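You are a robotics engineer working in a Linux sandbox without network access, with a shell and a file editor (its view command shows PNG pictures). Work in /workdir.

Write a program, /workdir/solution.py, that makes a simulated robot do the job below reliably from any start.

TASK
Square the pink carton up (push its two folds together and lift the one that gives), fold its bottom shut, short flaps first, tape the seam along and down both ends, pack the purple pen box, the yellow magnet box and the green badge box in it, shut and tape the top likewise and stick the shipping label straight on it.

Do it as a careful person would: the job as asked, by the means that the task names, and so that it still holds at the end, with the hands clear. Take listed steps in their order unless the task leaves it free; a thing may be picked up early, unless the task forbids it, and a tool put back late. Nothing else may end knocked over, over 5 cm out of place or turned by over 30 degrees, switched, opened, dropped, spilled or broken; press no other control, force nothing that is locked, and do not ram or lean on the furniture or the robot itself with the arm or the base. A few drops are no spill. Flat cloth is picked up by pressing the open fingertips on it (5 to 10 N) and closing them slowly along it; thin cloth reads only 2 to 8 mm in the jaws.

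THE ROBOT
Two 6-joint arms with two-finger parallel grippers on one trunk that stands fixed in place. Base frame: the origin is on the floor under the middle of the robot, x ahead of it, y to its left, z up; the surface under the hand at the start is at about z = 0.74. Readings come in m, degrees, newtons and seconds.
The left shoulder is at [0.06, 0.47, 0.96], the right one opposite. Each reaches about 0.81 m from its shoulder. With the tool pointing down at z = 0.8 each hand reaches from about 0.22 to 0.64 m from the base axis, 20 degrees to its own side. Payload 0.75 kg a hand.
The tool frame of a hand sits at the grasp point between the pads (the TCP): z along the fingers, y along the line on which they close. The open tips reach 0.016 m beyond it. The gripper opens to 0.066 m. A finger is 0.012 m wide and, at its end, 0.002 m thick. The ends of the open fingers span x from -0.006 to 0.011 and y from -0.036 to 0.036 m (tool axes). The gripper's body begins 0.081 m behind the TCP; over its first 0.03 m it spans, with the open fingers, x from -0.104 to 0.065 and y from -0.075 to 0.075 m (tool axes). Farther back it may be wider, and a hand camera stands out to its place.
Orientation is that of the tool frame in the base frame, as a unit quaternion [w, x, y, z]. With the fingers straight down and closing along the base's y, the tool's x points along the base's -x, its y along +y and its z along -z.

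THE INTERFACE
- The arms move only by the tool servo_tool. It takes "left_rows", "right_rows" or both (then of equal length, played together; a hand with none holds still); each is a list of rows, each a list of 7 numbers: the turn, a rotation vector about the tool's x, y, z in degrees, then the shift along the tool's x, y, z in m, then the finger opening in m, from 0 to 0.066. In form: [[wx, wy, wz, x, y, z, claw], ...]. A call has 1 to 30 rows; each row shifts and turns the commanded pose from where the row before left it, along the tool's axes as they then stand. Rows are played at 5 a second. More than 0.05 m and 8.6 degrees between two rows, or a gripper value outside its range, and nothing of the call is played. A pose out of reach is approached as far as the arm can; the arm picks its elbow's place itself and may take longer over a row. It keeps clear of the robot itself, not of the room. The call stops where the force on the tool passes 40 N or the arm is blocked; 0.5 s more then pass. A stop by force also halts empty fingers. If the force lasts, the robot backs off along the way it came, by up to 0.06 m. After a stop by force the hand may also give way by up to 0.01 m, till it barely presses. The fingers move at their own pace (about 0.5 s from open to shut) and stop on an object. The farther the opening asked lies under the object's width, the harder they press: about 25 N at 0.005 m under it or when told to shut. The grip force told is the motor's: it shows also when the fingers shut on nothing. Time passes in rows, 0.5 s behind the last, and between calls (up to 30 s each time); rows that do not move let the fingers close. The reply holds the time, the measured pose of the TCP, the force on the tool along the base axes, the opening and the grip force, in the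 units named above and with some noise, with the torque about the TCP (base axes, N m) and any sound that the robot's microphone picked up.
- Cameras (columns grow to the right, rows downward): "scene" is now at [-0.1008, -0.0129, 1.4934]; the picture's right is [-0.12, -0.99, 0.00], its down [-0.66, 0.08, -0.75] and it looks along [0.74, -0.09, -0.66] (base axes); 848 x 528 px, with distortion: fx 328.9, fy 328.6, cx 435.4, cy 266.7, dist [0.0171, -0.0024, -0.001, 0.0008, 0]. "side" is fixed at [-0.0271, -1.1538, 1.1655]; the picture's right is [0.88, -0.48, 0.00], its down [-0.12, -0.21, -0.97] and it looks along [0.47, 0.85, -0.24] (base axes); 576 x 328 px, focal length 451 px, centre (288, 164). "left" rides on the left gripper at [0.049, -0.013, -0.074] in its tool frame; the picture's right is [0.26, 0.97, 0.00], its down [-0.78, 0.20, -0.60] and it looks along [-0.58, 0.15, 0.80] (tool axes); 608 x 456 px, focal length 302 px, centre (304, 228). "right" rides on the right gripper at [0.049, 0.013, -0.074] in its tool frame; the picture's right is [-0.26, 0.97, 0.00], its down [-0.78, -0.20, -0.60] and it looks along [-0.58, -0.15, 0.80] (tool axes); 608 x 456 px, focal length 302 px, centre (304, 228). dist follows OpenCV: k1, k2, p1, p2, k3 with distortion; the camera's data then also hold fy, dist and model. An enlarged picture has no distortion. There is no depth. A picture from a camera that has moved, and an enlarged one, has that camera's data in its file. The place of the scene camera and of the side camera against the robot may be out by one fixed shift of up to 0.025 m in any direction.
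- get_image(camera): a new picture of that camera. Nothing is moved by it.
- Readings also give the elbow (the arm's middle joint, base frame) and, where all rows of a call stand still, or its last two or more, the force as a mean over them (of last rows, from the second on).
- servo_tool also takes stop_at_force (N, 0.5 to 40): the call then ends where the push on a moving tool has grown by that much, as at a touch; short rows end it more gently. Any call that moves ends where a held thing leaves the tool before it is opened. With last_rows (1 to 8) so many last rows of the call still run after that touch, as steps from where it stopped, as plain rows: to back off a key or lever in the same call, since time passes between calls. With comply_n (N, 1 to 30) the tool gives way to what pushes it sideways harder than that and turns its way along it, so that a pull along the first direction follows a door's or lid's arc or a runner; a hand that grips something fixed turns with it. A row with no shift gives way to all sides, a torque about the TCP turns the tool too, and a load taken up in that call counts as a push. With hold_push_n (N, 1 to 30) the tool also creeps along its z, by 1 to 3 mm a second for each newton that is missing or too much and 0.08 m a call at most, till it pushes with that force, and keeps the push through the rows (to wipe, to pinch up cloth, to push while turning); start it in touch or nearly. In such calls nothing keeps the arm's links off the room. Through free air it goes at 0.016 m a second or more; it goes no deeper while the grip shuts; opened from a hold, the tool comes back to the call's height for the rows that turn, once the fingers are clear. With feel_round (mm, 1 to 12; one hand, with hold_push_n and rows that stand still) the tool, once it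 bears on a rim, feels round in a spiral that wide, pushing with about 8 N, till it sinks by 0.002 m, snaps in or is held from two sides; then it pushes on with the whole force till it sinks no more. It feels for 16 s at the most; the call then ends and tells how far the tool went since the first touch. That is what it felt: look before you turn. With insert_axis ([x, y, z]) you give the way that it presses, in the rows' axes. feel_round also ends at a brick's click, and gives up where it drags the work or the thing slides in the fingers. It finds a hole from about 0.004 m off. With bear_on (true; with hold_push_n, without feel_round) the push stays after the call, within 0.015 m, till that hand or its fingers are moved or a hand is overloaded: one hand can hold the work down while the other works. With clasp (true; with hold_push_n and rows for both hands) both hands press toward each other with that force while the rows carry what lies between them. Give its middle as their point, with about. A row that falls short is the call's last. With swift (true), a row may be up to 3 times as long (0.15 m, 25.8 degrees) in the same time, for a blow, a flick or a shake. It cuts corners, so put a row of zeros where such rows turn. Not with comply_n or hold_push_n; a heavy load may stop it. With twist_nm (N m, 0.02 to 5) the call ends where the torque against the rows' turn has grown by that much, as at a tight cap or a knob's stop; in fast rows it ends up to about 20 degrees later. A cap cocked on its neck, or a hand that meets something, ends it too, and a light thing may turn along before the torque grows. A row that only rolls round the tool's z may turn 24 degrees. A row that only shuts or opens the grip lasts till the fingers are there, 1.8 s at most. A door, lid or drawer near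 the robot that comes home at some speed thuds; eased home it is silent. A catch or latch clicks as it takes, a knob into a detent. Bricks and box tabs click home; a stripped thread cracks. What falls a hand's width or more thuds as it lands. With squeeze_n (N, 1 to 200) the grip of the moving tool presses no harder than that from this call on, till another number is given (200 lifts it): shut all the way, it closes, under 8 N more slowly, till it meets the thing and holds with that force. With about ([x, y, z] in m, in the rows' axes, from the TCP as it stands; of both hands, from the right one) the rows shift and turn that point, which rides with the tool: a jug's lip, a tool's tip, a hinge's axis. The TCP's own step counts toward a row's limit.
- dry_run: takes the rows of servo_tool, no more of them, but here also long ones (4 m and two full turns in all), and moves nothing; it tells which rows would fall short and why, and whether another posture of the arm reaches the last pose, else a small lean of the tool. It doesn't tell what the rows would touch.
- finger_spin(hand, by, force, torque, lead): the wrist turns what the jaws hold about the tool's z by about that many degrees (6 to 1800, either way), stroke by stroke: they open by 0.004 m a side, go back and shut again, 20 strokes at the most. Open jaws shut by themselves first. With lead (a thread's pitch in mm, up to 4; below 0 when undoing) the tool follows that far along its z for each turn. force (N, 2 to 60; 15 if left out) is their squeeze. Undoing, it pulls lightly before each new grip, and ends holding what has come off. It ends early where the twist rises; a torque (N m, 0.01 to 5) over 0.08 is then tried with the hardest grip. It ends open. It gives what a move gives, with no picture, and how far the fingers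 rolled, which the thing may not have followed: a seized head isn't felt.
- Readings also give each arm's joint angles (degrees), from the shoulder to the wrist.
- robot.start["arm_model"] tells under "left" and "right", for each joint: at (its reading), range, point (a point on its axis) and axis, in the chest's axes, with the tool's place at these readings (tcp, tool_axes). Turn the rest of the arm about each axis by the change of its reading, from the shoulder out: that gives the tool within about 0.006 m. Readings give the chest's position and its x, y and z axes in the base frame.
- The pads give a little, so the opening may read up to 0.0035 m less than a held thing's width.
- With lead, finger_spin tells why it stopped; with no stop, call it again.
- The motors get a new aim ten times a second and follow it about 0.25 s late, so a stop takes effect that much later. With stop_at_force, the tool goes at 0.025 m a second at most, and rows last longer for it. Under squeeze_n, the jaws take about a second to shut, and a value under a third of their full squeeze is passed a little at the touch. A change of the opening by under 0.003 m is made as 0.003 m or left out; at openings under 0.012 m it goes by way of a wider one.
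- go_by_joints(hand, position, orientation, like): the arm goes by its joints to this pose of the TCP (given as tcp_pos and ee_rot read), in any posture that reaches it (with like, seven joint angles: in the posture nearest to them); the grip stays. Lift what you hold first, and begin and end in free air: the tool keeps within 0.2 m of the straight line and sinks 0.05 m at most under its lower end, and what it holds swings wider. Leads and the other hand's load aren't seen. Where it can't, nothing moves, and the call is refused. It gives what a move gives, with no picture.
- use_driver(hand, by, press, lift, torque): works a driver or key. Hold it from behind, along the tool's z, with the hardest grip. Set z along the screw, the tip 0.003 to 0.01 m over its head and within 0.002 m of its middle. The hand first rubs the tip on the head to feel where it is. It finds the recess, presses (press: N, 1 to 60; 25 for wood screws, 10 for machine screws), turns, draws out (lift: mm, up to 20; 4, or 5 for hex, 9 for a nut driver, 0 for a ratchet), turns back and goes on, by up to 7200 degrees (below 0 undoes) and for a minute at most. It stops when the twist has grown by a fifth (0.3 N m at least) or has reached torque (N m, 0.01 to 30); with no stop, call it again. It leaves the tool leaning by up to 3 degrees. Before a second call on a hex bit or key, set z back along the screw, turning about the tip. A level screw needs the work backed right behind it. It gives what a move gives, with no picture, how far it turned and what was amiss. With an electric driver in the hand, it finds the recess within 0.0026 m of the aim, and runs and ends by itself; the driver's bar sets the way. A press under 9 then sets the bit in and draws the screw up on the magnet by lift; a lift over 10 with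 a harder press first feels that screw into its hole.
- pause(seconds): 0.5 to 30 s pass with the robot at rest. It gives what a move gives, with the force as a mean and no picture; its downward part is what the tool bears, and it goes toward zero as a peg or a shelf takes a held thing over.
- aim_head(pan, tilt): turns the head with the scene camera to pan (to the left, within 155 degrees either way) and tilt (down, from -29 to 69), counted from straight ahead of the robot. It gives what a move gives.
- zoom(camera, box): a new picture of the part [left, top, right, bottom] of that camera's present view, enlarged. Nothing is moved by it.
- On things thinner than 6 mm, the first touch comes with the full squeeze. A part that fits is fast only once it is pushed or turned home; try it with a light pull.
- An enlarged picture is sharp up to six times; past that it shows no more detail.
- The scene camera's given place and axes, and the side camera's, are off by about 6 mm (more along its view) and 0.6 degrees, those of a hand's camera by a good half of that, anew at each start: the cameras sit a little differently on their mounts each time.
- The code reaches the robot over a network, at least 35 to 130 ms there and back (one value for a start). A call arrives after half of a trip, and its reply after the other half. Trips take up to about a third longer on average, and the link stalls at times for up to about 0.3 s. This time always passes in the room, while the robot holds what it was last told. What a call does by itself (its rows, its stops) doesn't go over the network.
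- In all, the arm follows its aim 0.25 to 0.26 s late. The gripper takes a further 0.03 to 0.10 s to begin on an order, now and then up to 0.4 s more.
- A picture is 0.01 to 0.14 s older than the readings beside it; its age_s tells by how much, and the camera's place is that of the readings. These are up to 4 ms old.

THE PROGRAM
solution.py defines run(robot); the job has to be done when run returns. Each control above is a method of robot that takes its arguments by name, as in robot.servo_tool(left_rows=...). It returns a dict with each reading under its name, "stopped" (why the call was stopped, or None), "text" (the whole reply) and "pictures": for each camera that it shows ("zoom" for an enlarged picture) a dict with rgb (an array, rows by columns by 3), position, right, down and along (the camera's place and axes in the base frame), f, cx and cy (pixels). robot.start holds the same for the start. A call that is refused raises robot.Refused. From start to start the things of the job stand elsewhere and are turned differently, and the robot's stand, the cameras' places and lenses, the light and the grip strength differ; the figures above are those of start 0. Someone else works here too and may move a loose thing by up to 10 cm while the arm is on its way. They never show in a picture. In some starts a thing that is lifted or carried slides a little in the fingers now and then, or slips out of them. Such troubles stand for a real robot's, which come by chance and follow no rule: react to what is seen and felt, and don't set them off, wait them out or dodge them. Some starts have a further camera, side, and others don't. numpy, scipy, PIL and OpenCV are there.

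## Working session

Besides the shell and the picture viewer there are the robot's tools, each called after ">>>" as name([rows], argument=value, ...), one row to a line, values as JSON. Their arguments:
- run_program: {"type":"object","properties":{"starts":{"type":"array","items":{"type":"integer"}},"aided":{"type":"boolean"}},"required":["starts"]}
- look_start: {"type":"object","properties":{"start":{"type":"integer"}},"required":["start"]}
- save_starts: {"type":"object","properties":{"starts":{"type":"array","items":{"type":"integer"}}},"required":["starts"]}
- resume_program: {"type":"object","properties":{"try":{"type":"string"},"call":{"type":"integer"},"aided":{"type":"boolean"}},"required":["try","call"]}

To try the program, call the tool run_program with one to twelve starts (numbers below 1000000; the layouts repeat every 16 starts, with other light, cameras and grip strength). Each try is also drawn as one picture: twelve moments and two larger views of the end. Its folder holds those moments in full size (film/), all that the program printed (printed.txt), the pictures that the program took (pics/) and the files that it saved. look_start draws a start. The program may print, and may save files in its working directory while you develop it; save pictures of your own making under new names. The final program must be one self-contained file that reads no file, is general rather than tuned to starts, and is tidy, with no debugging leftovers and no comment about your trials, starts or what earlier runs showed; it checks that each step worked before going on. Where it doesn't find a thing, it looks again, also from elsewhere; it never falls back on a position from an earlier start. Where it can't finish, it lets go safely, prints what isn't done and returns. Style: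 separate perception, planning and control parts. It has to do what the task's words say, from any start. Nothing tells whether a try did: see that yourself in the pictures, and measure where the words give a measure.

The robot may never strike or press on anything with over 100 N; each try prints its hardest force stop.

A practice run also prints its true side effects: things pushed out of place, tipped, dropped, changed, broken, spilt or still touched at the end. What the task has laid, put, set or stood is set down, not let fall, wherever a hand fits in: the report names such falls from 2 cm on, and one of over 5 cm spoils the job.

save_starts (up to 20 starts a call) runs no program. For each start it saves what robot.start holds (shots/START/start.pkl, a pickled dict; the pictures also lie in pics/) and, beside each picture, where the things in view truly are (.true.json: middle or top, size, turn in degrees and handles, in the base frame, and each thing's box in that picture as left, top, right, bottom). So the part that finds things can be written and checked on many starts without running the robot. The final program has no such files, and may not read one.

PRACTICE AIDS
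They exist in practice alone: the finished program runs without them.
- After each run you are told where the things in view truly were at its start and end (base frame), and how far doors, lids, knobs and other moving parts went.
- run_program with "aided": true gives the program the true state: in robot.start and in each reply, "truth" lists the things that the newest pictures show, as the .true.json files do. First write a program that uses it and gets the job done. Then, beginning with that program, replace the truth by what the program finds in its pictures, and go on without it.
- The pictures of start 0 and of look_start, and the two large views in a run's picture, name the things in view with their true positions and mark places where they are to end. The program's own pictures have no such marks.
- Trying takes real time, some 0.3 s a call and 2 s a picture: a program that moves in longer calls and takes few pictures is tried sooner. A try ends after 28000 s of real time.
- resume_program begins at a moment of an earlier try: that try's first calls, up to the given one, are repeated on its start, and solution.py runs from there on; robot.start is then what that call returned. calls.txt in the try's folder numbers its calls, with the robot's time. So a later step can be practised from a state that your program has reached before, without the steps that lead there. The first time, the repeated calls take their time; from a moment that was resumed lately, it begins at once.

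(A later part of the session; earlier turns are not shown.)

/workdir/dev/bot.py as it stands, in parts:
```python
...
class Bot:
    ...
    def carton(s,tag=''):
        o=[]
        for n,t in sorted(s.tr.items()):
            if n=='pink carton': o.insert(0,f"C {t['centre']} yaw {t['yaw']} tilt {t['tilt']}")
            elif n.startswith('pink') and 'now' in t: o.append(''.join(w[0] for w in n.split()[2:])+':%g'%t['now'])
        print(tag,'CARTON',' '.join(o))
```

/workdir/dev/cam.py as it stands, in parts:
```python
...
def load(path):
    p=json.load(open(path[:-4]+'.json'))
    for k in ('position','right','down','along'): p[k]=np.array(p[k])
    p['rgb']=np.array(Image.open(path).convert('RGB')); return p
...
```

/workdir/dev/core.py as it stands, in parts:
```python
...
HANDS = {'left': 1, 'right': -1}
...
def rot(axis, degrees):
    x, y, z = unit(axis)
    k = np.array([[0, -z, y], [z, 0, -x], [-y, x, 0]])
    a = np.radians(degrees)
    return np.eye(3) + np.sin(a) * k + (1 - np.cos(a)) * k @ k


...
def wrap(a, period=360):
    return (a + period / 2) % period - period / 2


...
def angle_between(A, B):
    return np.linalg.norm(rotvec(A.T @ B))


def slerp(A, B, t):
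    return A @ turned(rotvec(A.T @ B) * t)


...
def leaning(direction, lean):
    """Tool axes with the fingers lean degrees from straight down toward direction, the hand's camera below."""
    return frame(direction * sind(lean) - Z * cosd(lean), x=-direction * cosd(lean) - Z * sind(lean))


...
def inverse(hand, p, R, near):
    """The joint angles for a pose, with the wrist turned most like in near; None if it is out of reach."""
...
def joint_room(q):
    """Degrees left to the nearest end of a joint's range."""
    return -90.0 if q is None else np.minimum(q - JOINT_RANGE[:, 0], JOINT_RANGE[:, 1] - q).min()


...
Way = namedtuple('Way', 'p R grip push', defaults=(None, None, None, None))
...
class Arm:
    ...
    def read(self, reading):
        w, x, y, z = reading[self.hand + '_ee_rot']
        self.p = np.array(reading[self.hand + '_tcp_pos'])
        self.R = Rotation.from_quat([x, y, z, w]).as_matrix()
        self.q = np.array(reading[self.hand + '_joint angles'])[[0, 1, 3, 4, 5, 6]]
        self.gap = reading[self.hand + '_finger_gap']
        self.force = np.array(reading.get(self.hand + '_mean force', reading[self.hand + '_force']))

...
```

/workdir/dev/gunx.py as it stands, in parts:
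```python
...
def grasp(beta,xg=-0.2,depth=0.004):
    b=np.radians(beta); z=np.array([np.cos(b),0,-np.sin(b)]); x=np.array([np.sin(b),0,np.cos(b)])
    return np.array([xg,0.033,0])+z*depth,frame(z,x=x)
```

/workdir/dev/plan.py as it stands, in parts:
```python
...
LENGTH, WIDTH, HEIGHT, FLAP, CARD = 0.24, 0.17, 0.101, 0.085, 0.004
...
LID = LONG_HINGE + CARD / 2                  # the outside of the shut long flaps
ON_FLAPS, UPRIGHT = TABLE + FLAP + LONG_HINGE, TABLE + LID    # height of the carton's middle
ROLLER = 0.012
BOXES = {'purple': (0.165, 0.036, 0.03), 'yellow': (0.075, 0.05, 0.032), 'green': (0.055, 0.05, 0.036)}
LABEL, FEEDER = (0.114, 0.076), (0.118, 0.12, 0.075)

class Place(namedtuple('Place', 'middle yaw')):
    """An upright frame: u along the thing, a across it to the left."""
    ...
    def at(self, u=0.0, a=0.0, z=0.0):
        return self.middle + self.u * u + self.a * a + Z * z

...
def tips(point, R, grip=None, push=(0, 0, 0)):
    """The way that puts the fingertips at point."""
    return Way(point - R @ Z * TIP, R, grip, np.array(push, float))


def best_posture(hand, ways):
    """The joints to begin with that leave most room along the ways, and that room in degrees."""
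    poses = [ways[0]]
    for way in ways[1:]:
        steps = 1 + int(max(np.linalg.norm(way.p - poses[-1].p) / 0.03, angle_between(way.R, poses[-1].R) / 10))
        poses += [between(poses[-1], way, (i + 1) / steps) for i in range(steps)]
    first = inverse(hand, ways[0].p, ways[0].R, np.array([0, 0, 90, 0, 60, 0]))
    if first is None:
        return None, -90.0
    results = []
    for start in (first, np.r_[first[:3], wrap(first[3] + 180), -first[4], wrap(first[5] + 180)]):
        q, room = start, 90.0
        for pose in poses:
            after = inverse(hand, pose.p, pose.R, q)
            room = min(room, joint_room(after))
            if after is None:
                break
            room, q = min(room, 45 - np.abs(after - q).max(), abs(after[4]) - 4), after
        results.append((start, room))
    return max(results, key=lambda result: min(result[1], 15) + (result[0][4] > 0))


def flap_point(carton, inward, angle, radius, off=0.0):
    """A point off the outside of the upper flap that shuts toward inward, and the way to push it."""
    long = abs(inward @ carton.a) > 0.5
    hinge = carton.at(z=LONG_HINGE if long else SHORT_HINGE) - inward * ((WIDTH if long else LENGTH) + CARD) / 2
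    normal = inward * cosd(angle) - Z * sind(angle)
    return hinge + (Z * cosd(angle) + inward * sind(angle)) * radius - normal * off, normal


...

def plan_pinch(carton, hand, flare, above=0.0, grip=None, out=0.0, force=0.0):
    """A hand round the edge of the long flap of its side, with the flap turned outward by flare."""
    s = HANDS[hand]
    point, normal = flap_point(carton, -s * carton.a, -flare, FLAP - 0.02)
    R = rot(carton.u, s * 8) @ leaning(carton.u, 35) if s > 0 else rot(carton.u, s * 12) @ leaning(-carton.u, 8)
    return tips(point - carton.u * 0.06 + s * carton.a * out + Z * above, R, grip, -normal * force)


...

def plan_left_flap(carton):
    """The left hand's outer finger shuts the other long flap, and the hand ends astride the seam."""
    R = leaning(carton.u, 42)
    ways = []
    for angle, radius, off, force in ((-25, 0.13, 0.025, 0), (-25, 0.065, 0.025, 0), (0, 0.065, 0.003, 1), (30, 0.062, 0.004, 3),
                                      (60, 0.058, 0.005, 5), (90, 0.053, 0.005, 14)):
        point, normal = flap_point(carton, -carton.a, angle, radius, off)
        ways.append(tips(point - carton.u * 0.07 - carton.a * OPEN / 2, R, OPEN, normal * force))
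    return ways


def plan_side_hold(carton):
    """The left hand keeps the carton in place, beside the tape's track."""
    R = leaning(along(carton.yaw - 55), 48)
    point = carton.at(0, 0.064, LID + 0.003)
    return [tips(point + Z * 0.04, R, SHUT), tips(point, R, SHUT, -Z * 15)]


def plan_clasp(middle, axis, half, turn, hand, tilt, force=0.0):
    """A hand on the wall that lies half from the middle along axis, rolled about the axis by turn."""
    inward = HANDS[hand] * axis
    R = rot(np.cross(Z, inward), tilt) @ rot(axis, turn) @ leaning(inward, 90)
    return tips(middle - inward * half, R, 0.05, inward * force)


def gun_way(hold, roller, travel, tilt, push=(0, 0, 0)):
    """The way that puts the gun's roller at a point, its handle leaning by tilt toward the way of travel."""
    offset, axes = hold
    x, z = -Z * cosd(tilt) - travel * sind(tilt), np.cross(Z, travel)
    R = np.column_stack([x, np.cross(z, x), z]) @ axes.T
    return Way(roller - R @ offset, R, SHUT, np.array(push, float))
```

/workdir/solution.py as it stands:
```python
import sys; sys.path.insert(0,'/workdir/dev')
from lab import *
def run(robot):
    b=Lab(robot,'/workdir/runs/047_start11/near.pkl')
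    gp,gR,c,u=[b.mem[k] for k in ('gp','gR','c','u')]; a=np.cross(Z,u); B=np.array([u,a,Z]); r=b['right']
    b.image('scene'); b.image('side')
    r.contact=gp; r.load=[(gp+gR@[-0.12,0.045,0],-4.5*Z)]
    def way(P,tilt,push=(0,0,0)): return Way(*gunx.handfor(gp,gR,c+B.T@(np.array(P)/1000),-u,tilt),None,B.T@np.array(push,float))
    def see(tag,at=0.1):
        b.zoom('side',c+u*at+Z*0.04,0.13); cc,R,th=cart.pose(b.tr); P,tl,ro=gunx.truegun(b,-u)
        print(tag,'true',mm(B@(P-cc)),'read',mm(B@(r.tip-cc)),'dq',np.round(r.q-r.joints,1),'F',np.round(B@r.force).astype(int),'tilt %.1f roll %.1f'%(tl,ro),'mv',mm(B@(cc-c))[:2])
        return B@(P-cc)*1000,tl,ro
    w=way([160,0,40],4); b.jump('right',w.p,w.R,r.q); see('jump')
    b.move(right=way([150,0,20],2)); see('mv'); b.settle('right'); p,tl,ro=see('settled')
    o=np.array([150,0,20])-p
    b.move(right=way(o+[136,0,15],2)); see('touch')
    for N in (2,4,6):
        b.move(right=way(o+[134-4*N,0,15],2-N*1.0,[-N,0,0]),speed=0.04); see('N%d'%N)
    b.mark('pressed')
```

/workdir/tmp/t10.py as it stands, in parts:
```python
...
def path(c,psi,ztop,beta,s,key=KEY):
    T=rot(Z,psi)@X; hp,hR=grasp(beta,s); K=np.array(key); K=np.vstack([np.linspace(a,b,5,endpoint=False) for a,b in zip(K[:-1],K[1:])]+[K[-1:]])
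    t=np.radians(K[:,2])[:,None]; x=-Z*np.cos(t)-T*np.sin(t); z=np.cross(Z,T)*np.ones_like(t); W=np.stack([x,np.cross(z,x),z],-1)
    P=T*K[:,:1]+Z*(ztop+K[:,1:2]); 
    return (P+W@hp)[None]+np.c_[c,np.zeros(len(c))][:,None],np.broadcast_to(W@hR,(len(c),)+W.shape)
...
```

View /workdir/tmp/s.png

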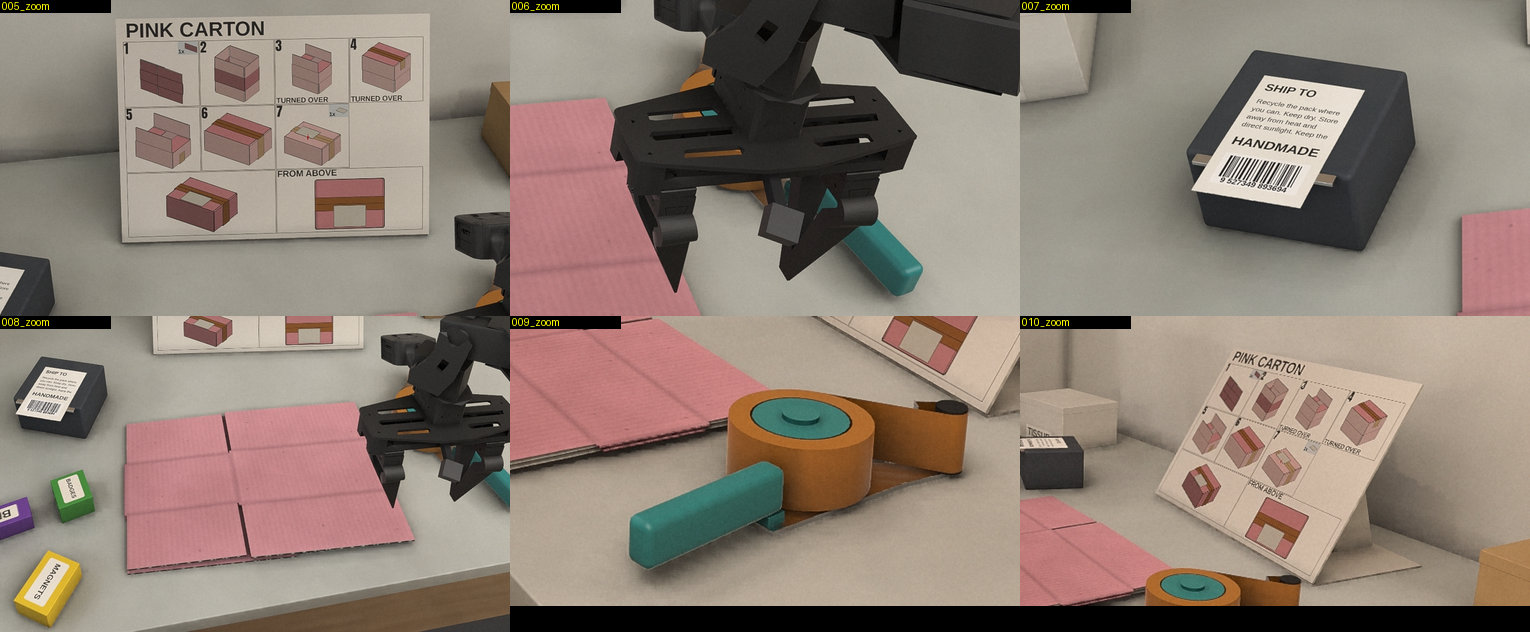

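```bash
cd /workdir; for r in 010 029 034 046; do echo "## $r"; tail -n +4 runs/${r}_start11/solution.py; done; cut -c1-200 runs/024_start11/printed.txt | tail -30; cut -c1-200 runs/026_start11/printed.txt
```

```text
## 010
def run(robot):
    b=Bot(robot)
    b.call('aim_head',pan=-12,tilt=48); b.image('scene'); b.image('side')
    c=np.array([0.461,-0.084,0.74]); u=rot(Z,-97)@X; a=np.cross(Z,u)
    LF=c-u*0.122; H0=c+u*0.12; RF=H0+u*0.172
    RL=frame(lean(u,25),x=-u); RR=frame(lean(-u,10),x=-u)
    pl=LF-u*0.018-RL[:,2]*0.016; pr=RF+u*0.02-RR[:,2]*0.016
    b.jump('left',pl+Z*0.08,RL); b.jump('right',pr+Z*0.08,RR)
    b.move((pl+Z*0.028,None),(pr+Z*0.025,None))
    b.touch('left',-Z*0.04,5); b.touch('right',-Z*0.04,5)
    b.move((b.cmd['left'][0]-Z*0.001,None),(b.cmd['right'][0]+Z*0.002,None))
    b.shift('left',u*0.018); b.show('l in')
    b.shift('right',-u*0.012)
    for i in range(6):
        b.shift('right',-u*0.005,hold=2); b.show('push',['right'])
        if b.force('right')@u>8: break
    b.zoom('scene',c+u*0.08,0.2); b.carton()
    b.mark('pushed')
    p0=b.cmd['right'][0]; l0=b.cmd['left'][0]
    for th in [10,20,30,45,60,75,90]:
        t=np.radians(th); d=(np.cos(t)-1)*u*0.17+Z*np.sin(t)*0.17*(1-th/90*0.15); s=u*0.07*min(1,th/60)**2
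        b.move((l0+s,frame(lean(u,25+22*min(1,th/60)**2),x=-u)),(p0+d+s,None),v=0.05,hold=2); b.show('th %d'%th,['right'])
        if th in (20,45,90): b.zoom('scene',c+u*0.08+Z*0.05,0.22); b.carton()
    b.zoom('side',c+u*0.08+Z*0.05,0.2)
    b.mark('square')
    b.shift('right',u*0.06,v=0.04); b.zoom('scene',c+u*0.08+Z*0.05,0.22); b.carton()
    b.call('pause',seconds=10); b.image('scene'); b.carton()
## 029
    b=Bot(robot,'/workdir/runs/026_start11/free.pkl')
    b.image('scene'); c,Rc,th=look(b,'start')
    u=Rc[:,0]; u=unit(u*[1,1,0])
    sg={'left':-1,'right':1}
    def hand(h,c,Rb,out,tilt):
        d=-sg[h]*u; R=Rb@frame(lean(d,90-tilt),x=-Z); tip=c+Rb@(sg[h]*u*(0.122+out))
        return tip-R[:,2]*0.016+Z*(0.005 if h=='left' else 0),R,0.05
    c0=c+Z*0.012
    I=np.eye(3)
    for h in SIDE:
        p,R,g=hand(h,c0+Z*0.1,I,0.05,15); b.jump(h,p,R,[0,30,80,0,0,-145])
    b.move(**{h:hand(h,c0,I,0.025,15) for h in SIDE},hold=1)
    o=-0.010
    b.move(**{h:hand(h,c0,I,o,15) for h in SIDE},v=0.04,hold=2); b.show('clasp'); look(b,'clasp')
    c1=np.array([0.44,-0.1,0.945]); Ry=rot(Z,-90-np.degrees(np.arctan2(u[1],u[0])))
    b.move(**{h:[hand(h,c0+Z*0.04,I,o,10),hand(h,c1,Ry,o,0)] for h in SIDE},v=0.08,w=25,hold=2); b.show('lift'); look(b,'lift')
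    b.move(**{h:hand(h,c1,rot(Y,90)@Ry,o,0) for h in SIDE},v=0.08,w=30,hold=2); b.show('roll'); look(b,'roll')
    c2=c1*[1,1,0]+Z*0.878
    b.move(**{h:hand(h,c2,rot(Y,90)@Ry,o,0) for h in SIDE},v=0.05,hold=2); b.show('down'); look(b,'down')
    b.move(**{h:hand(h,c2,rot(Y,90)@Ry,0.04,0) for h in SIDE},v=0.05,hold=2); b.show('off'); look(b,'off')
    b.mark('stood')
## 034
    b=Bot(robot,'/workdir/runs/033_start11/set.pkl')
    b.image('scene'); c,Rc,th=look(b,'start')
    u=Rc[:,0]; u=unit(u*[1,1,0]); a=np.cross(Z,u)
    sg={'left':-1,'right':1}
    b.move(**{h:(b.cmd[h][0]+Z*0.07+sg[h]*u*0.10,None) for h in SIDE})
    P=c-a*0.087+Z*0.128; R=frame(-Z,y=a)
    print(ik('right',P,R),ik('right',P,frame(-Z,y=-a)))
    b.jump('right',P+Z*0.06,R); b.move(right=(P+Z*0.008,R,0.05),hold=1); b.show('at',['right'])
    b.fingers('right',SHUT,squeeze_n=15); b.show('pinch',['right']); look(b,'pinch')
    c1=np.array([0.43,-0.09,c[2]]); yaw=0-np.degrees(np.arctan2(u[1],u[0]))
    ws=[(c+(c1-c)*t+rot(Z,yaw*t)@(P-c)+Z*0.016,rot(Z,yaw*t)@R) for t in np.linspace(0,1,7)]
    b.move(right=ws,w=25,hold=2); b.show('yawed',['right']); look(b,'yawed')
    b.shift('right',-Z*0.008); b.fingers('right',0.04,squeeze_n=200); b.shift('right',Z*0.06); c,Rc,th=look(b,'off')
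    u=Rc[:,0]; u=unit(u*[1,1,0]); a=np.cross(Z,u)
    def hand(h,ang,r,tilt,off=0):
        d=sg[h]*a; R=frame(lean(d,90-tilt),x=-Z); t=np.radians(ang)
        tip=c-d*0.087+Z*0.0515+r*(Z*np.cos(t)+d*np.sin(t))+(off+0.006)*(Z*np.sin(t)-d*np.cos(t))
        return tip-R[:,2]*0.016+Z*(0.014 if h=='left' else 0.008),R,0.06
    b.shift('right',-a*0.08); p,R,g=hand('right',0,0.12,15,0.06); b.jump('right',p,R,[0,30,80,80,60,-120])
    b.move(**{h:hand(h,0,0.065,15,0.03) for h in SIDE},hold=1); b.mark('prelong')
    for ang,tilt,r,off in ((20,20,0.065,-0.012),(45,30,0.06,-0.012),(70,38,0.055,-0.008),(90,42,0.05,-0.008)):
        b.move(**{h:hand(h,ang,r,tilt,off) for h in SIDE},v=0.05,hold=2); b.show('a%d'%ang); look(b,'a%d'%ang)
    b.mark('long90')
    for k in range(2):
        b.call('pause',seconds=30)
        b.move(**{h:hand(h,90,0.05,42,0.05) for h in SIDE},v=0.05,hold=2); look(b,'rel')
        if k==0: b.move(**{h:hand(h,90,0.05,42,-0.008) for h in SIDE},v=0.05,hold=2)
    b.mark('long')
## 046
    b=Bot(robot,'/workdir/runs/034_start11/long.pkl')
    b.image('scene'); b.image('side'); c,Rc,th=look(b,'start')
    u=unit(Rc[:,0]*[1,1,0]); a=np.cross(Z,u)
    b.move(left=(b.cmd['left'][0]+Z*0.05+a*0.02,None),right=(b.cmd['right'][0]+Z*0.05-a*0.1,None))
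    R=frame(lean(rot(Z,-25)@u,40),x=-Z); tip=c-u*0.06+Z*0.054+a*0.004
    b.move(left=[(tip-R[:,2]*0.016+Z*0.08,R,OPEN),(tip-R[:,2]*0.016-Z*0.012,R)],v=0.06,hold=2); b.show('straddle',['left']); look(b,'straddle')
    P,G=GUN_P,GUN_R; hp,hR=grasp(92); H=P+G@hp; R=G@rot(X,8)@hR
    b.jump('right',H+Z*0.15,R,[-11,10,105,-170,-60,-10]); b.show('flip',['right'])
    b.move(right=[(H+Z*0.08,R,0.05),(H+Z*0.025,R)],hold=1); b.settle('right',H+Z*0.025)
    b.touch('right',-Z*0.04,4); b.show('touch',['right']); b.shift('right',Z*0.008); b.fingers('right',SHUT); b.show('grip',['right']); b.zoom('scene',H,0.12)
    b.mark('gripped')
    k=np.array([0,0,-0.026]); K=P+G@k
    def held(roll,pitch,yaw,up):
        W=rot(Z,yaw)@G@rot(Y,pitch)@rot(X,roll); kk=np.array([0,0,-0.026]); return K+Z*(up+0.012*np.sin(np.radians(roll)))+W@(hp-kk),W@hR
    for roll,pitch,yaw,up in ((18,10,-10,0.004),(40,16,-25,0.008),(70,24,-40,0.012),(88,30,-48,0.016),(90,35,-52,0.08)):
        b.move(right=held(roll,pitch,yaw,up),w=20,v=0.08,hold=2); b.show('r%d'%roll,['right']); b.zoom('scene',H+Z*0.05+X*0.06,0.17)
        try: gp,gR=inhand(b); print('   beta %.0f'%np.degrees(np.arccos(gR[2,0])),gp,b.tr[gunname(b)]['foot_top_z'])
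        except Exception as e: print(e)
    b.move(right=[handfor(gp,gR,np.array([0.56,-0.40,0.95]),rot(Z,145)@X,30),handfor(gp,gR,c+u*0.15-a*0.15+Z*0.08,-u,8)],hold=2); b.show('up',['right']); look(b,'up',c=(0.5,-0.25,1.05))
    gp,gR=inhand(b); print('   beta %.0f'%np.degrees(np.arccos(gR[2,0])),gp)
    b.mem.update(gp=gp,gR=gR,c=c,u=u)
    b.mark('near')
th 45     L p [0.496 0.045 0.761] err [29 37  1] F [-6.2 20.8 10.9] gap 66.1 q [ 35  57  62  40  50 -83] 
th 45     R p [ 0.429 -0.371  0.862] err [  0 -27 -10] F [ -1.6 -12.8   1.2] gap 66.1 q [ 11  15 111  10  53 104] 
 CARTON C [0.48, -0.084, 0.774] yaw -100.0 tilt 14 bbf:0 btf:0 bw:178 fbf:-0 ftf:0.2 lbf:0 ltf:0 lw:2 rbf:-0
th 47     L p [0.498 0.043 0.762] err [31 38  2] F [-4.8 21.9 11.6] gap 66.1 q [ 35  58  62  42  50 -85] 
th 47     R p [ 0.43  -0.372  0.865] err [  0 -29 -10] F [ -1.5 -13.9   1.6] gap 66.1 q [ 11  14 111  10  54 104] 
 CARTON C [0.481, -0.086, 0.775] yaw -101.0 tilt 14 bbf:0 btf:0 bw:178 fbf:-0 ftf:0.2 lbf:0 ltf:0 lw:2 rbf:-0
th 49     L p [0.499 0.042 0.762] err [33 41  1] F [-7.2 24.2 12.7] gap 66.1 q [ 34  58  61  43  50 -86] 
th 49     R p [ 0.43  -0.373  0.869] err [  1 -30  -9] F [ -1.5 -14.8   2.2] gap 66.1 q [ 11  14 111   9  54 105] 
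 CARTON C [0.483, -0.087, 0.777] yaw -101.0 tilt 15 bbf:0 btf:0 bw:178 fbf:-0 ftf:0.2 lbf:0 ltf:0 lw:2 rbf:-0
th 51     L p [0.501 0.039 0.762] err [36 42  2] F [-4.  23.4 11.2] gap 66.1 q [ 34  58  61  45  50 -88] 
th 51     R p [ 0.431 -0.374  0.872] err [  1 -32  -9] F [ -1.3 -15.8   2.1] gap 66.1 q [ 11  14 110   9  55 105] 
 CARTON C [0.484, -0.09, 0.778] yaw -101.0 tilt 15 bbf:0 btf:0 bw:178 fbf:-0 ftf:0.2 lbf:0 ltf:0 lw:2 rbf:-0
th 53     L p [0.503 0.038 0.762] err [38 45  2] F [-3.4 23.6 10.8] gap 66.1 q [ 34  59  61  47  49 -89] 
th 53     R p [ 0.432 -0.375  0.875] err [  1 -34  -9] F [ -1.5 -16.3   2.6] gap 66.1 q [ 10  13 110   9  55 105] 
 CARTON C [0.485, -0.092, 0.777] yaw -101.0 tilt 15 bbf:0 btf:0 bw:176 fbf:-0 ftf:0.2 lbf:0 ltf:0 lw:4 rbf:-0
th 55     L p [0.49  0.017 0.762] err [25 28  2] F [-2.2 12.9  6.1] gap 66.1 q [ 36  59  61  50  48 -90] 
th 55     R p [ 0.432 -0.358  0.882] err [  1 -17  -5] F [-0.6 -7.3  3.3] gap 66.1 q [ 12  13 109  10  56 105] 
 CARTON C [0.473, -0.118, 0.744] yaw -100.0 tilt 1 bbf:0 btf:0 bw:129.2 fbf:0.6 lbf:-0 ltf:0 lw:50.8 rbf:-0 rtf:0.1 rw:50.8
rolled    L p [ 0.483 -0.005  0.761] err [20 17  1] F [0.  5.8 2.5] gap 65.8 q [ 37  61  60  57  47 -94] 
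rolled    R p [ 0.438 -0.271  0.914] err [-1 -9 -3] F [-3.4 -5.1  0.6] gap 66.1 q [ 36  30  79 -18  90 138] 
 CARTON C [0.464, -0.14, 0.746] yaw -99.0 tilt 2 bbf:0 btf:0 bw:86.4 fbf:1.1 ftf:0.2 lbf:0 ltf:0 lw:93.6 rbf:-0 rtf:0.1 rw:93.6
press     R p [ 0.438 -0.271  0.914] err [-1 -9  2] F [-3.5 -5.   5.3] gap 66.1 q [ 36  30  79 -18  90 138] 
press     R p [ 0.439 -0.271  0.914] err [ 0 -9  7] F [-4.2 -5.  11.9] gap 66.1 q [ 36  30  79 -18  90 138] 
left off  L p [0.491 0.14  0.951] err [ 1 -5 -9] F [ 0.4  0.9 -1.4] gap 66.1 q [ 22  32  77  49  68 -92] 
left off  R p [ 0.44  -0.267  0.908] err [ 1 -4  1] F [ 0.6 -1.3  3.2] gap 66.1 q [ 36  31  79 -18  89 138] 
 CARTON C [0.464, -0.137, 0.742] yaw -99.0 tilt 0 bbf:0.1 btf:0 bw:86.2 fbf:1 ftf:0.1 lbf:0 ltf:0 lw:93.8 rbf:-0 rtf:0.1 rw:93.8
MARK pressed call 37 t 41.1
th100     R p [ 0.444 -0.237  0.902] err [ 0 -5 -2] F [-2.9 -3.4  1.8] gap 65.8 q [ 39  35  72 -17  92 140] 
th110     R p [ 0.448 -0.209  0.893] err [-1 -5 -3] F [-3.2 -3.9  0.9] gap 66.1 q [ 41  41  64 -16  96 141] 
 CARTON C [0.465, -0.129, 0.742] yaw -100.0 tilt 0 bbf:0.1 btf:0 bw:68 fbf:1 ftf:0.1 lbf:0 ltf:0 lw:112 rbf:-0 rtf:0.1 rw:112
th120     R p [ 0.454 -0.181  0.881] err [ 1 -5 -2] F [-3.8 -4.2  0.4] gap 66.1 q [ 43  47  54 -16  99 142] 
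th130     R p [ 0.457 -0.156  0.862] err [ 1 -4 -4] F [-4.4 -4.4  0.3] gap 66.1 q [ 44  54  45 -16 102 142] 
 CARTON C [0.468, -0.111, 0.742] yaw -102.0 tilt 0 bbf:0.1 btf:0 bw:52.2 fbf:1 ftf:0.1 lbf:0 ltf:0 lw:127.8 rbf:-0 rtf:0.1 rw:127.8
th142     R p [ 0.467 -0.14   0.84 ] err [  6 -14   0] F [-5.3 -9.2  5.4] gap 66.1 q [ 45  63  32 -16 107 143] 
 CARTON C [0.466, -0.093, 0.742] yaw -104.0 tilt 0 bbf:-0.1 btf:-3.3 bw:45 fbf:1 ftf:0.1 lbf:2.2 lw:135 rbf:-0 rtf:0.1 rw:135
MARK over call 45 t 50.1
free      L p [0.492 0.141 0.955] err [ 2 -5 -5] F [ 1.2 -0.1 -1.4] gap 66.1 q [ 22  31  77  49  68 -92] 
free      R p [ 0.424 -0.368  0.993] err [ 3  3 -8] F [3.2 0.8 0.9] gap 66.1 q [ 26  14  89 -20  93 126] 
 CARTON C [0.466, -0.092, 0.742] yaw -104.0 tilt 0 bbf:-0.1 btf:-1.2 bw:99.3 lbf:1.3 ltf:1.3 lw:80.7 rbf:-0 rtf:0.1 rw:80.7
MARK free call 48 t 56.9
```

```bash
cd /workdir; cat dev/geo.py; cat runs/002_start0/pics/005_zoom.json; python3 - <<'E'
import json,glob
for f in glob.glob('shots/*/pics/000_scene.true.json'):
    T=json.load(open(f))['things']
    print(f[6:8],[ (t['name'][:6],t['centre'][:2],t['yaw']) for t in T if t['name'] in('pink carton','purple pen box','yellow magnet box','green badge box','shipping label')])
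E
```

```text
from kin import *
def boxpts(lo,hi,step=0.012):
    ax=[np.linspace(a,b,max(2,int(np.ceil((b-a)/step))+1)) for a,b in zip(lo,hi)]
    G=np.stack(np.meshgrid(*ax,indexing='ij'),-1).reshape(-1,3)
    return G[(np.isclose(G,lo)|np.isclose(G,hi)).any(1)]
_cache={}
def handparts(h,gap):
    key=(h,round(gap,3))
    if key in _cache: return _cache[key]
    parts={}
    # z, x lo, x hi, inner y, outer y (from the tip's inner face)
    prof=np.array([[0.016,-0.004,0.009,0,0.002],[0,-0.011,0.014,0.002,0.010],[-0.02,-0.02,0.021,0.004,0.020],[-0.036,-0.028,0.027,0.006,0.026],[-0.052,-0.028,0.027,0.008,0.028],[-0.058,-0.021,0.021,0.008,0.028],[-0.072,-0.021,0.021,0.008,0.028]])
    F=[]
    for z in np.linspace(0.016,-0.072,15):
        a=[np.interp(-z,-prof[:,0],prof[:,k]) for k in range(1,5)]
        for s in (-1,1):
            for x in np.linspace(a[0],a[1],4):
                for y in a[2:]: F.append([x,s*(gap/2+y),z])
    F=np.array(F); parts['tip']=F[F[:,2]>-0.001]; parts['finger']=F[F[:,2]<=-0.001]
    parts['rail']=np.vstack([boxpts([-0.022,-0.076,-0.10],[0.022,0.076,-0.072]),boxpts([-0.038,-0.035,-0.10],[0.034,0.035,-0.085])])
    yc=-0.013*SIDE[h]
    parts['cam']=boxpts([0.04,yc-0.013,-0.088],[0.065,yc+0.013,-0.063])
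    D=boxpts([-0.021,-0.022,-0.012],[0.021,0.022,0.012])@rot(Y,30).T+[-0.086,0,-0.111]
    parts['d405']=np.vstack([D,boxpts([-0.075,-0.012,-0.135],[-0.04,0.012,-0.115])])
    parts['motor']=np.vstack([boxpts([-0.042,-0.02,-0.135],[0.02,0.02,-0.10]),boxpts([-0.035,-0.035,-0.215],[0.035,0.035,-0.135],0.02)])
    _cache[key]=parts; return parts
def armpts(h,p,R,gap,near=None):
    out={k:p+v@R.T for k,v in handparts(h,gap).items()}
    q=ik(h,p,R,near)
    if q is not None:
        _,_,e,w=fk(h,q); d=unit(e-w); a=unit(np.cross(d,Z+1e-3)); c=np.cross(d,a)
        ring=np.array([a*np.cos(t)+c*np.sin(t) for t in np.arange(8)*np.pi/4])
        out['forearm']=np.vstack([w+d*s+ring*(0.038 if s<0.11 else 0.025) for s in np.arange(0,0.3,0.025)])
    return out,q
class Box:
    def __init__(s,c,R,size): s.c=np.array(c,float); s.R=R if np.ndim(R) else rot(Z,R); s.h=np.array(size,float)/2
    def dist(s,P):
        d=np.abs((P-s.c)@s.R)-s.h
        return np.linalg.norm(np.maximum(d,0),axis=1)+np.minimum(d.max(1),0)
    def pts(s,step=0.012): return s.c+boxpts(-s.h,s.h,step)@s.R.T
    def moved(s,p,R): return Box(p+R@s.c,R@s.R,s.h*2)
class Cyl:
    def __init__(s,c,R,r,hh): s.c=np.array(c,float); s.R=R; s.r=r; s.hh=hh
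    def dist(s,P):
        L=(P-s.c)@s.R; d=np.stack([np.hypot(L[:,0],L[:,1])-s.r,np.abs(L[:,2])-s.hh],1)
        return np.linalg.norm(np.maximum(d,0),axis=1)+np.minimum(d.max(1),0)
    def pts(s,step=0.012):
        return s.c+np.array([[s.r*np.cos(t),s.r*np.sin(t),z] for t in np.linspace(0,2*np.pi,max(10,int(6.3*s.r/step)),endpoint=False) for z in np.linspace(-s.hh,s.hh,5)])@s.R.T
    def moved(s,p,R): return Cyl(p+R@s.c,R@s.R,s.r,s.hh)
I3=np.eye(3)
GUN={'roller':Cyl([0,0,0],I3,0.012,0.026),'roll':Cyl([-0.107,0.0615,0],I3,0.054,0.025),'handle':Box([-0.235,0.033,0],I3,[0.12,0.024,0.038]),
     'blade':Box([-0.015,0.019,0],I3,[0.004,0.014,0.05]),'plate':Box([-0.10,0.035,-0.028],I3,[0.19,0.05,0.003])}
GUN_P,GUN_R=np.array([0.642,-0.541,0.769]),rot(Z,10)
def gun_at(p,R): return {k:v.moved(p,R) for k,v in GUN.items()}
def room(tr=None):
    o={'table':Box([0.62,-0.1,0.69],I3,[0.7,1.6,0.1]),'card':Box([0.871,-0.289,0.873],rot(Z,-8)@rot(Y,27),[0.005,0.42,0.3])}
    o.update(gun_at(GUN_P,GUN_R))
    for n,t in (tr or {}).items():
        if n.endswith(' box'): o[n]=Box(t['centre'],t['yaw'],t['size'])
        if n=='shipping label':
            R=rot(Z,t['yaw']); o['feeder']=Box(np.array(t['centre'])+R@[0,0.026,-0.038],R,[0.12,0.118,0.075]); o['label']=Box(t['centre'],R,[0.076,0.114,0.002])
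    return o
def clear(parts,obs,lim=0.015,skip=()):
    out=[]
    for a,P in parts.items():
        for n,o in obs.items():
            if (a,n) in skip: continue
            d=o.dist(P).min()
            if d<lim: out.append((round(d*1000),a,n))
    return sorted(out)
def between(A,B):
    from scipy.spatial import cKDTree
    best=(9,)
    for b,Q in B.items():
        t=cKDTree(Q)
        for a,P in A.items(): best=min(best,(t.query(P)[0].min(),a,b))
    return (round(best[0]*1000),)+best[1:]
def draw(groups,out='/workdir/tmp/s.png',scale=700,c=(0.42,-0.15,0.9)):
    from PIL import Image,ImageDraw
    W=520; im=Image.new('RGB',(3*W,W*len(groups)),'white'); d=ImageDraw.Draw(im)
    for r,g in enumerate(groups):
        for k,(u,v) in enumerate([(-Y,-X),(-Y,-Z),(X,-Z)]):
            for P,col in g:
                for x,y in zip((P-c)@u*scale,(P-c)@v*scale):
                    if abs(x)<W/2 and abs(y)<W/2: d.rectangle([k*W+W/2+x,r*W+W/2+y,k*W+W/2+x+1,r*W+W/2+y+1],fill=col)
    im.save(out)
def truth(i):
    import json; d={}
    for c in ['scene','left','right','side']:
        for t in json.load(open(f'/workdir/shots/{i}/pics/000_{c}.true.json'))['things']: d[t['name']]=t
    if 'pink carton' not in d:
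        t=d['pink carton inside']; d['pink carton']=dict(centre=list(np.array(t['top'])+rot(Z,t['yaw'])@Y*0.0445),yaw=t['yaw'])
    return d
def lean(d,deg): return np.asarray(d)*np.sin(np.radians(deg))-Z*np.cos(np.radians(deg))
def gunpose(t):
    R=rot(Z,t['yaw']); return np.array(t['centre'])+R@[0.1415,-0.0505,0],R
{"position": [-0.0954, -0.0197, 1.506], "right": [-0.1743, -0.9847, 0.0], "down": [-0.5655, 0.1001, -0.8187], "along": [0.8061, -0.1427, -0.5743], "f": 1443.0, "cx": 334.1, "cy": 275.0, "age_s": 0.038}3/ [('pink c', [0.503, -0.128], -87.0), ('purple', [0.416, 0.164], -177.0), ('yellow', [0.366, 0.046], -11.0), ('green ', [0.477, 0.062], -46.0), ('shippi', [0.653, 0.085], -119.0)]
8/ [('pink c', [0.447, -0.131], -60.0), ('purple', [0.394, 0.109], -106.0), ('yellow', [0.588, 0.238], 145.0), ('green ', [0.549, 0.103], 163.0), ('shippi', [0.643, 0.091], -87.0)]
5/ [('pink c', [0.401, -0.122], -82.0), ('purple', [0.436, 0.176], -10.0), ('yellow', [0.483, 0.081], -35.0), ('green ', [0.449, 0.291], 64.0), ('shippi', [0.629, 0.096], -72.0)]
9/ [('purple', [0.525, 0.25], 92.0), ('yellow', [0.37, 0.09], -6.0), ('green ', [0.396, 0.209], -87.0), ('shippi', [0.618, 0.085], -115.0)]
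2/ [('pink c', [0.447, -0.128], -69.0), ('purple', [0.521, 0.229], 178.0), ('yellow', [0.361, 0.128], 84.0), ('green ', [0.489, 0.113], -65.0), ('shippi', [0.627, 0.129], -97.0)]
11 [('pink c', [0.461, -0.084], -97.0), ('purple', [0.489, 0.245], -160.0), ('yellow', [0.353, 0.112], 101.0), ('green ', [0.497, 0.152], 174.0), ('shippi', [0.648, 0.115], -118.0)]
13 [('pink c', [0.47, -0.055], -90.0), ('purple', [0.456, 0.25], 31.0), ('yellow', [0.355, 0.136], 7.0), ('green ', [0.515, 0.128], -87.0), ('shippi', [0.6, 0.17], -90.0)]
6/ [('pink c', [0.434, -0.126], -59.0), ('purple', [0.445, 0.174], -1.0), ('yellow', [0.475, 0.267], -1.0), ('green ', [0.362, 0.057], -71.0), ('shippi', [0.613, 0.137], -75.0)]
14 [('pink c', [0.505, -0.141], -89.0), ('purple', [0.379, 0.194], -136.0), ('yellow', [0.391, 0.042], -74.0), ('green ', [0.498, 0.21], -166.0), ('shippi', [0.623, 0.123], -118.0)]
7/ [('pink c', [0.409, -0.148], -80.0), ('purple', [0.479, 0.257], -38.0), ('yellow', [0.356, 0.043], -151.0), ('green ', [0.513, 0.072], 86.0), ('shippi', [0.626, 0.142], -78.0)]
0/ [('pink c', [0.484, -0.111], -94.0), ('purple', [0.449, 0.227], 104.0), ('yellow', [0.347, 0.117], 147.0), ('green ', [0.484, 0.087], -165.0), ('shippi', [0.653, 0.113], -112.0)]
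10 [('purple', [0.463, 0.152], -2.0), ('yellow', [0.415, 0.081], -1.0), ('green ', [0.445, 0.248], -98.0), ('shippi', [0.624, 0.174], -111.0)]
15 [('pink c', [0.47, -0.105], -90.0), ('purple', [0.453, 0.189], 16.0), ('yellow', [0.379, 0.06], 91.0), ('green ', [0.477, 0.059], 7.0), ('shippi', [0.6, 0.12], -90.0)]
12 [('pink c', [0.475, -0.061], -91.0), ('purple', [0.539, 0.237], -154.0), ('yellow', [0.369, 0.138], -79.0), ('green ', [0.468, 0.104], -173.0), ('shippi', [0.707, 0.169], -59.0)]
4/ [('pink c', [0.41, -0.113], -78.0), ('purple', [0.503, 0.227], -177.0), ('yellow', [0.338, 0.079], 107.0), ('green ', [0.449, 0.088], -108.0), ('shippi', [0.609, 0.097], -92.0)]
1/ [('pink c', [0.478, -0.124], -86.0), ('purple', [0.491, 0.112], 60.0), ('yellow', [0.359, 0.086], -30.0), ('green ', [0.531, 0.241], -95.0), ('shippi', [0.6, 0.12], -90.0)]
```

```bash
cd /workdir
python3 - <<'E'
import re
s=open('dev/plan.py').read()
a=s.index('def best_posture'); b=s.index('def flap_point')
s=s[:a]+'''def follow(hand, q, ways):
    """The least room, in degrees, that the joints have along the ways when they begin at q."""
    room = joint_room(q)
    for a, b in zip(ways, ways[1:]):
        steps = 1 + int(max(np.linalg.norm(b.p - a.p) / 0.03, angle_between(a.R, b.R) / 10))
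        for t in np.arange(1, steps + 1) / steps:
            after = inverse(hand, a.p + (b.p - a.p) * t, slerp(a.R, b.R, t), q)
            if after is None:
                return -90.0
            room, q = min(room, joint_room(after), 45 - np.abs(after - q).max(), abs(after[4]) - 4), after
    return room


def best_posture(hand, ways):
    """The joints to begin with that leave most room along the ways, and that room."""
    q = inverse(hand, ways[0].p, ways[0].R, np.array([0, 0, 90, 0, 60, 0]))
    if q is None:
        return None, -90.0
    postures = (q, np.r_[q[:3], wrap(q[3] + 180), -q[4], wrap(q[5] + 180)])
    return max(((q, follow(hand, q, ways)) for q in postures), key=lambda result: min(result[1], 15) + (result[0][4] > 0))


def lifted(way, by):
    return Way(way.p + by, way.R, way.grip, np.zeros(3))


'''+s[b:]
a=s.index('def plan_pinch'); b=s.index('def plan_left_flap')
s=s[:a]+'''def plan_pinch(carton, hand, flare, grip=None, off=0.0, force=0.0):
    """A hand round the edge of the long flap of its side, with the flap turned outward by flare."""
    s = HANDS[hand]
    point, normal = flap_point(carton, -s * carton.a, -flare, FLAP - 0.024, off)
    R = rot(carton.u, -s * (8 + 0.45 * flare)) @ leaning(carton.u, 30 if s > 0 else 0)
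    return tips(point - carton.u * 0.05, R, grip, -normal * force)


def plan_short_flap(carton, hand):
    """From outside the short flap at the hand's end to well past shut: the left hand pushes, the right one pulls."""
    inward, ways = HANDS[hand] * carton.u, []
    if hand == 'left':
        steps = ((0, 0.06, 0.035, 48, 0), (8, 0.06, 0.007, 48, 1), (50, 0.055, 0.007, 45, 3), (90, 0.047, 0.006, 40, 5),
                 (120, 0.042, 0.006, 30, 6), (128, 0.042, 0.006, 26, 6))
    else:
        steps = ((0, 0.065, 0.04, 14, 0), (8, 0.065, 0.018, 12, 1), (50, 0.055, 0.012, 6, 3), (90, 0.047, 0.005, 2, 5),
                 (120, 0.045, 0.006, 0, 6), (148, 0.045, 0.008, 0, 6))
    for angle, radius, off, lean, force in steps:
        point, normal = flap_point(carton, inward, angle, radius, off)
        R = rot(carton.u, 18 * (hand == 'right')) @ leaning(carton.u, lean)
        ways.append(tips(point + carton.a * BESIDE, R, 0.02, normal * force))
    return ways


def plan_short_hold(carton):
    """The left hand rests on the near short flap's crease: that keeps the flap down and the carton in place."""
    point = flap_point(carton, carton.u, 116, 0.027, 0.008)[0]
    return tips(point + carton.a * BESIDE, leaning(carton.u, 45), 0.02, -Z * 12)


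def plan_right_flap(carton):
    """The right hand shuts the long flap of its side."""
    ways = []
    for angle, radius, lean, off, force in ((-28, 0.066, 72, 0.035, 0), (0, 0.066, 72, 0.007, 2), (30, 0.064, 65, 0.007, 4),
                                            (55, 0.058, 55, 0.006, 5), (90, 0.05, 42, 0.005, 10)):
        point, normal = flap_point(carton, carton.a, angle, radius, off)
        ways.append(tips(point, leaning(carton.a, lean), 0.035, normal * force))
    return ways


'''+s[b:]
s=s.replace("ROLLER = 0.012\n","ROLLER = 0.012\nBESIDE = 0.045                               # where the short flaps are pushed, from the seam\n")
open('dev/plan.py','w').write(s)
E
cat > tmp/t20.py <<'E'
import sys; sys.path.insert(0,'/workdir/dev')
from lab import *
from plan import *
hp,hR=gunx.grasp(88,-0.19); hold=(-hR.T@hp,hR.T)
def fmt(L): 
    r={k:best_posture(*v) for k,v in L.items()}
    return ' '.join('%s%3d%s'%(k,v[1],'' if v[0] is None else '+' if v[0][4]>0 else '-') for k,v in r.items())
def lists(x,y,yaw,top):
    C=Place(np.array([x,y,UPRIGHT if top else ON_FLAPS]),yaw); u=C.u; L={}
    S=Place(np.array([0.385,0,UPRIGHT]),-20) if top else Place(np.array([0.40,-0.08,ON_FLAPS]),-62)
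    for h in HANDS:
        L['pin'+h[0]]=(h,[lifted(plan_pinch(S,h,0),Z*0.05),plan_pinch(S,h,0),plan_pinch(C,h,0),plan_pinch(C,h,48),lifted(plan_pinch(C,h,20),Z*0.05)])
        w=plan_short_flap(C,h); L['sh'+h[0]]=(h,[lifted(w[0],Z*0.04)]+w)
    L['hold']=('left',[plan_short_hold(C)]+plan_left_flap(C)+plan_side_hold(C)); L['rf']=('right',plan_right_flap(C))
    L['tape']=('right',[gun_way(hold,C.at(l,0,LID+z),-u,t) for l,z,t in [(0.16,0.03,-25),(0.15,-0.05,-30),(0.11,-0.05,-36),(0.12,0.0,-20),(0.09,0.0,0),(0.0,0.0,30),(-0.11,0,45),(-0.15,0.0,58),(-0.15,-0.06,58),(-0.11,-0.06,60),(-0.13,-0.06,30),(-0.18,-0.03,30)]])
    return L
if __name__=='__main__':
  for top in (0,1):
    print('top',top)
    for yaw in (-20,-30,-40):
      for x,y in ((0.385,0.0),(0.39,-0.06),(0.39,-0.11),(0.42,-0.06),(0.42,-0.11)):
        print(yaw,x,y,fmt(lists(x,y,yaw,top)))
  for yaw in (-55,-62,-70):
    for x,y in ((0.39,-0.08),(0.42,-0.08),(0.39,-0.11)):
      F=Place(np.array([x,-0.14,0.83]),-90); hi=np.array([x,-0.1,0.945]); S=Place(np.array([x,y,ON_FLAPS]),yaw)
      print(yaw,x,y,fmt({h:(h,[plan_clasp(F.middle+Z*0.1,F.u,0.17,0,h,15),plan_clasp(F.middle,F.u,0.122,0,h,15),plan_clasp(hi,F.u,0.122,0,h,0),plan_clasp(hi,F.u,0.122,-90,h,0),plan_clasp(S.middle,S.u,0.122,-90,h,0),plan_clasp(S.middle,S.u,0.16,-90,h,0),plan_clasp(S.middle+Z*0.15,S.u,0.18,-90,h,20)]) for h in HANDS}))
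E
python3 tmp/t20.py
```

```text
top 0
-20 0.385 0.0 pinl 22+ shl 37+ pinr 31+ shr-90 hold  0+ rf 15+ tape 21-
-20 0.39 -0.06 pinl 22+ shl 37+ pinr 33+ shr-90 hold 10+ rf 21+ tape 24-
-20 0.39 -0.11 pinl 22+ shl 35+ pinr 33+ shr 14+ hold 15+ rf 25+ tape 26-
-20 0.42 -0.06 pinl 22+ shl 37+ pinr 33+ shr-90 hold 11+ rf 24+ tape 13-
-20 0.42 -0.11 pinl 22+ shl 33+ pinr 32+ shr-90 hold 17+ rf 28+ tape 19-
-30 0.385 0.0 pinl 22+ shl 27+ pinr 31+ shr-90 hold  1+ rf-11+ tape 19-
-30 0.39 -0.06 pinl 22+ shl 32+ pinr 33+ shr  4+ hold 11+ rf  8+ tape 22-
-30 0.39 -0.11 pinl 22+ shl 37+ pinr 33+ shr 25+ hold 16+ rf 13+ tape 24-
-30 0.42 -0.06 pinl 22+ shl 31+ pinr 32+ shr-90 hold 12+ rf 11+ tape 22-
-30 0.42 -0.11 pinl 22+ shl 36+ pinr 33+ shr  9+ hold 18+ rf 16+ tape 24-
-40 0.385 0.0 pinl 22+ shl 18+ pinr 30+ shr-90 hold  2+ rf -5+ tape 18-
-40 0.39 -0.06 pinl 22+ shl 22+ pinr 32+ shr 19+ hold 11+ rf-44+ tape 21-
-40 0.39 -0.11 pinl 22+ shl 26+ pinr 34+ shr 33+ hold 16+ rf-28+ tape 22-
-40 0.42 -0.06 pinl 22+ shl 20+ pinr 32+ shr -1+ hold 12+ rf-26- tape 20-
-40 0.42 -0.11 pinl 22+ shl 24+ pinr 33+ shr 21+ hold 18+ rf -5+ tape 22-
top 1
-20 0.385 0.0 pinl  5+ shl 28+ pinr 21+ shr-90 hold -7+ rf 12- tape 14-
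-20 0.39 -0.06 pinl  9+ shl 34+ pinr 22+ shr 17+ hold-18+ rf 15- tape 17-
-20 0.39 -0.11 pinl 11+ shl 29+ pinr 24+ shr 28+ hold -3+ rf 18- tape 19-
-20 0.42 -0.06 pinl 14+ shl 32+ pinr 24+ shr-90 hold-16+ rf 14+ tape 10-
-20 0.42 -0.11 pinl 14+ shl 27+ pinr 26+ shr 20+ hold  4+ rf 15+ tape 12-
-30 0.385 0.0 pinl 20+ shl 18+ pinr 19+ shr  1+ hold-14+ rf-36+ tape 25-
-30 0.39 -0.06 pinl 20+ shl 23+ pinr 17+ shr 25+ hold-17+ rf  2+ tape 26-
-30 0.39 -0.11 pinl 21+ shl 28+ pinr 18+ shr 31+ hold  0+ rf  9- tape 28-
-30 0.42 -0.06 pinl 23+ shl 22+ pinr 19+ shr 13+ hold-14+ rf  7- tape 22-
-30 0.42 -0.11 pinl 24+ shl 27+ pinr 19+ shr 26+ hold  5+ rf 11- tape 23-
-40 0.385 0.0 pinl 25+ shl  8+ pinr 23+ shr 18+ hold-13+ rf-28+ tape 18-
-40 0.39 -0.06 pinl 27+ shl 13+ pinr 19+ shr 28+ hold-17+ rf-26- tape 26-
-40 0.39 -0.11 pinl 28+ shl 18+ pinr 17+ shr 34+ hold  1+ rf  0- tape 32-
-40 0.42 -0.06 pinl 27+ shl 11+ pinr 19+ shr 24+ hold-13+ rf -1- tape 27-
-40 0.42 -0.11 pinl 28+ shl 16+ pinr 17+ shr 29+ hold  5+ rf -3+ tape 31-
-55 0.39 -0.08 left 12- right  5+
-55 0.42 -0.08 left  9- right -2+
-55 0.39 -0.11 left 13- right  6+
-62 0.39 -0.08 left 10- right 13+
-62 0.42 -0.08 left 13- right  7+
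-62 0.39 -0.11 left  9- right 13+
-70 0.39 -0.08 left 18+ right 16+
-70 0.42 -0.08 left 21+ right 16+
-70 0.39 -0.11 left 15+ right 16+
```

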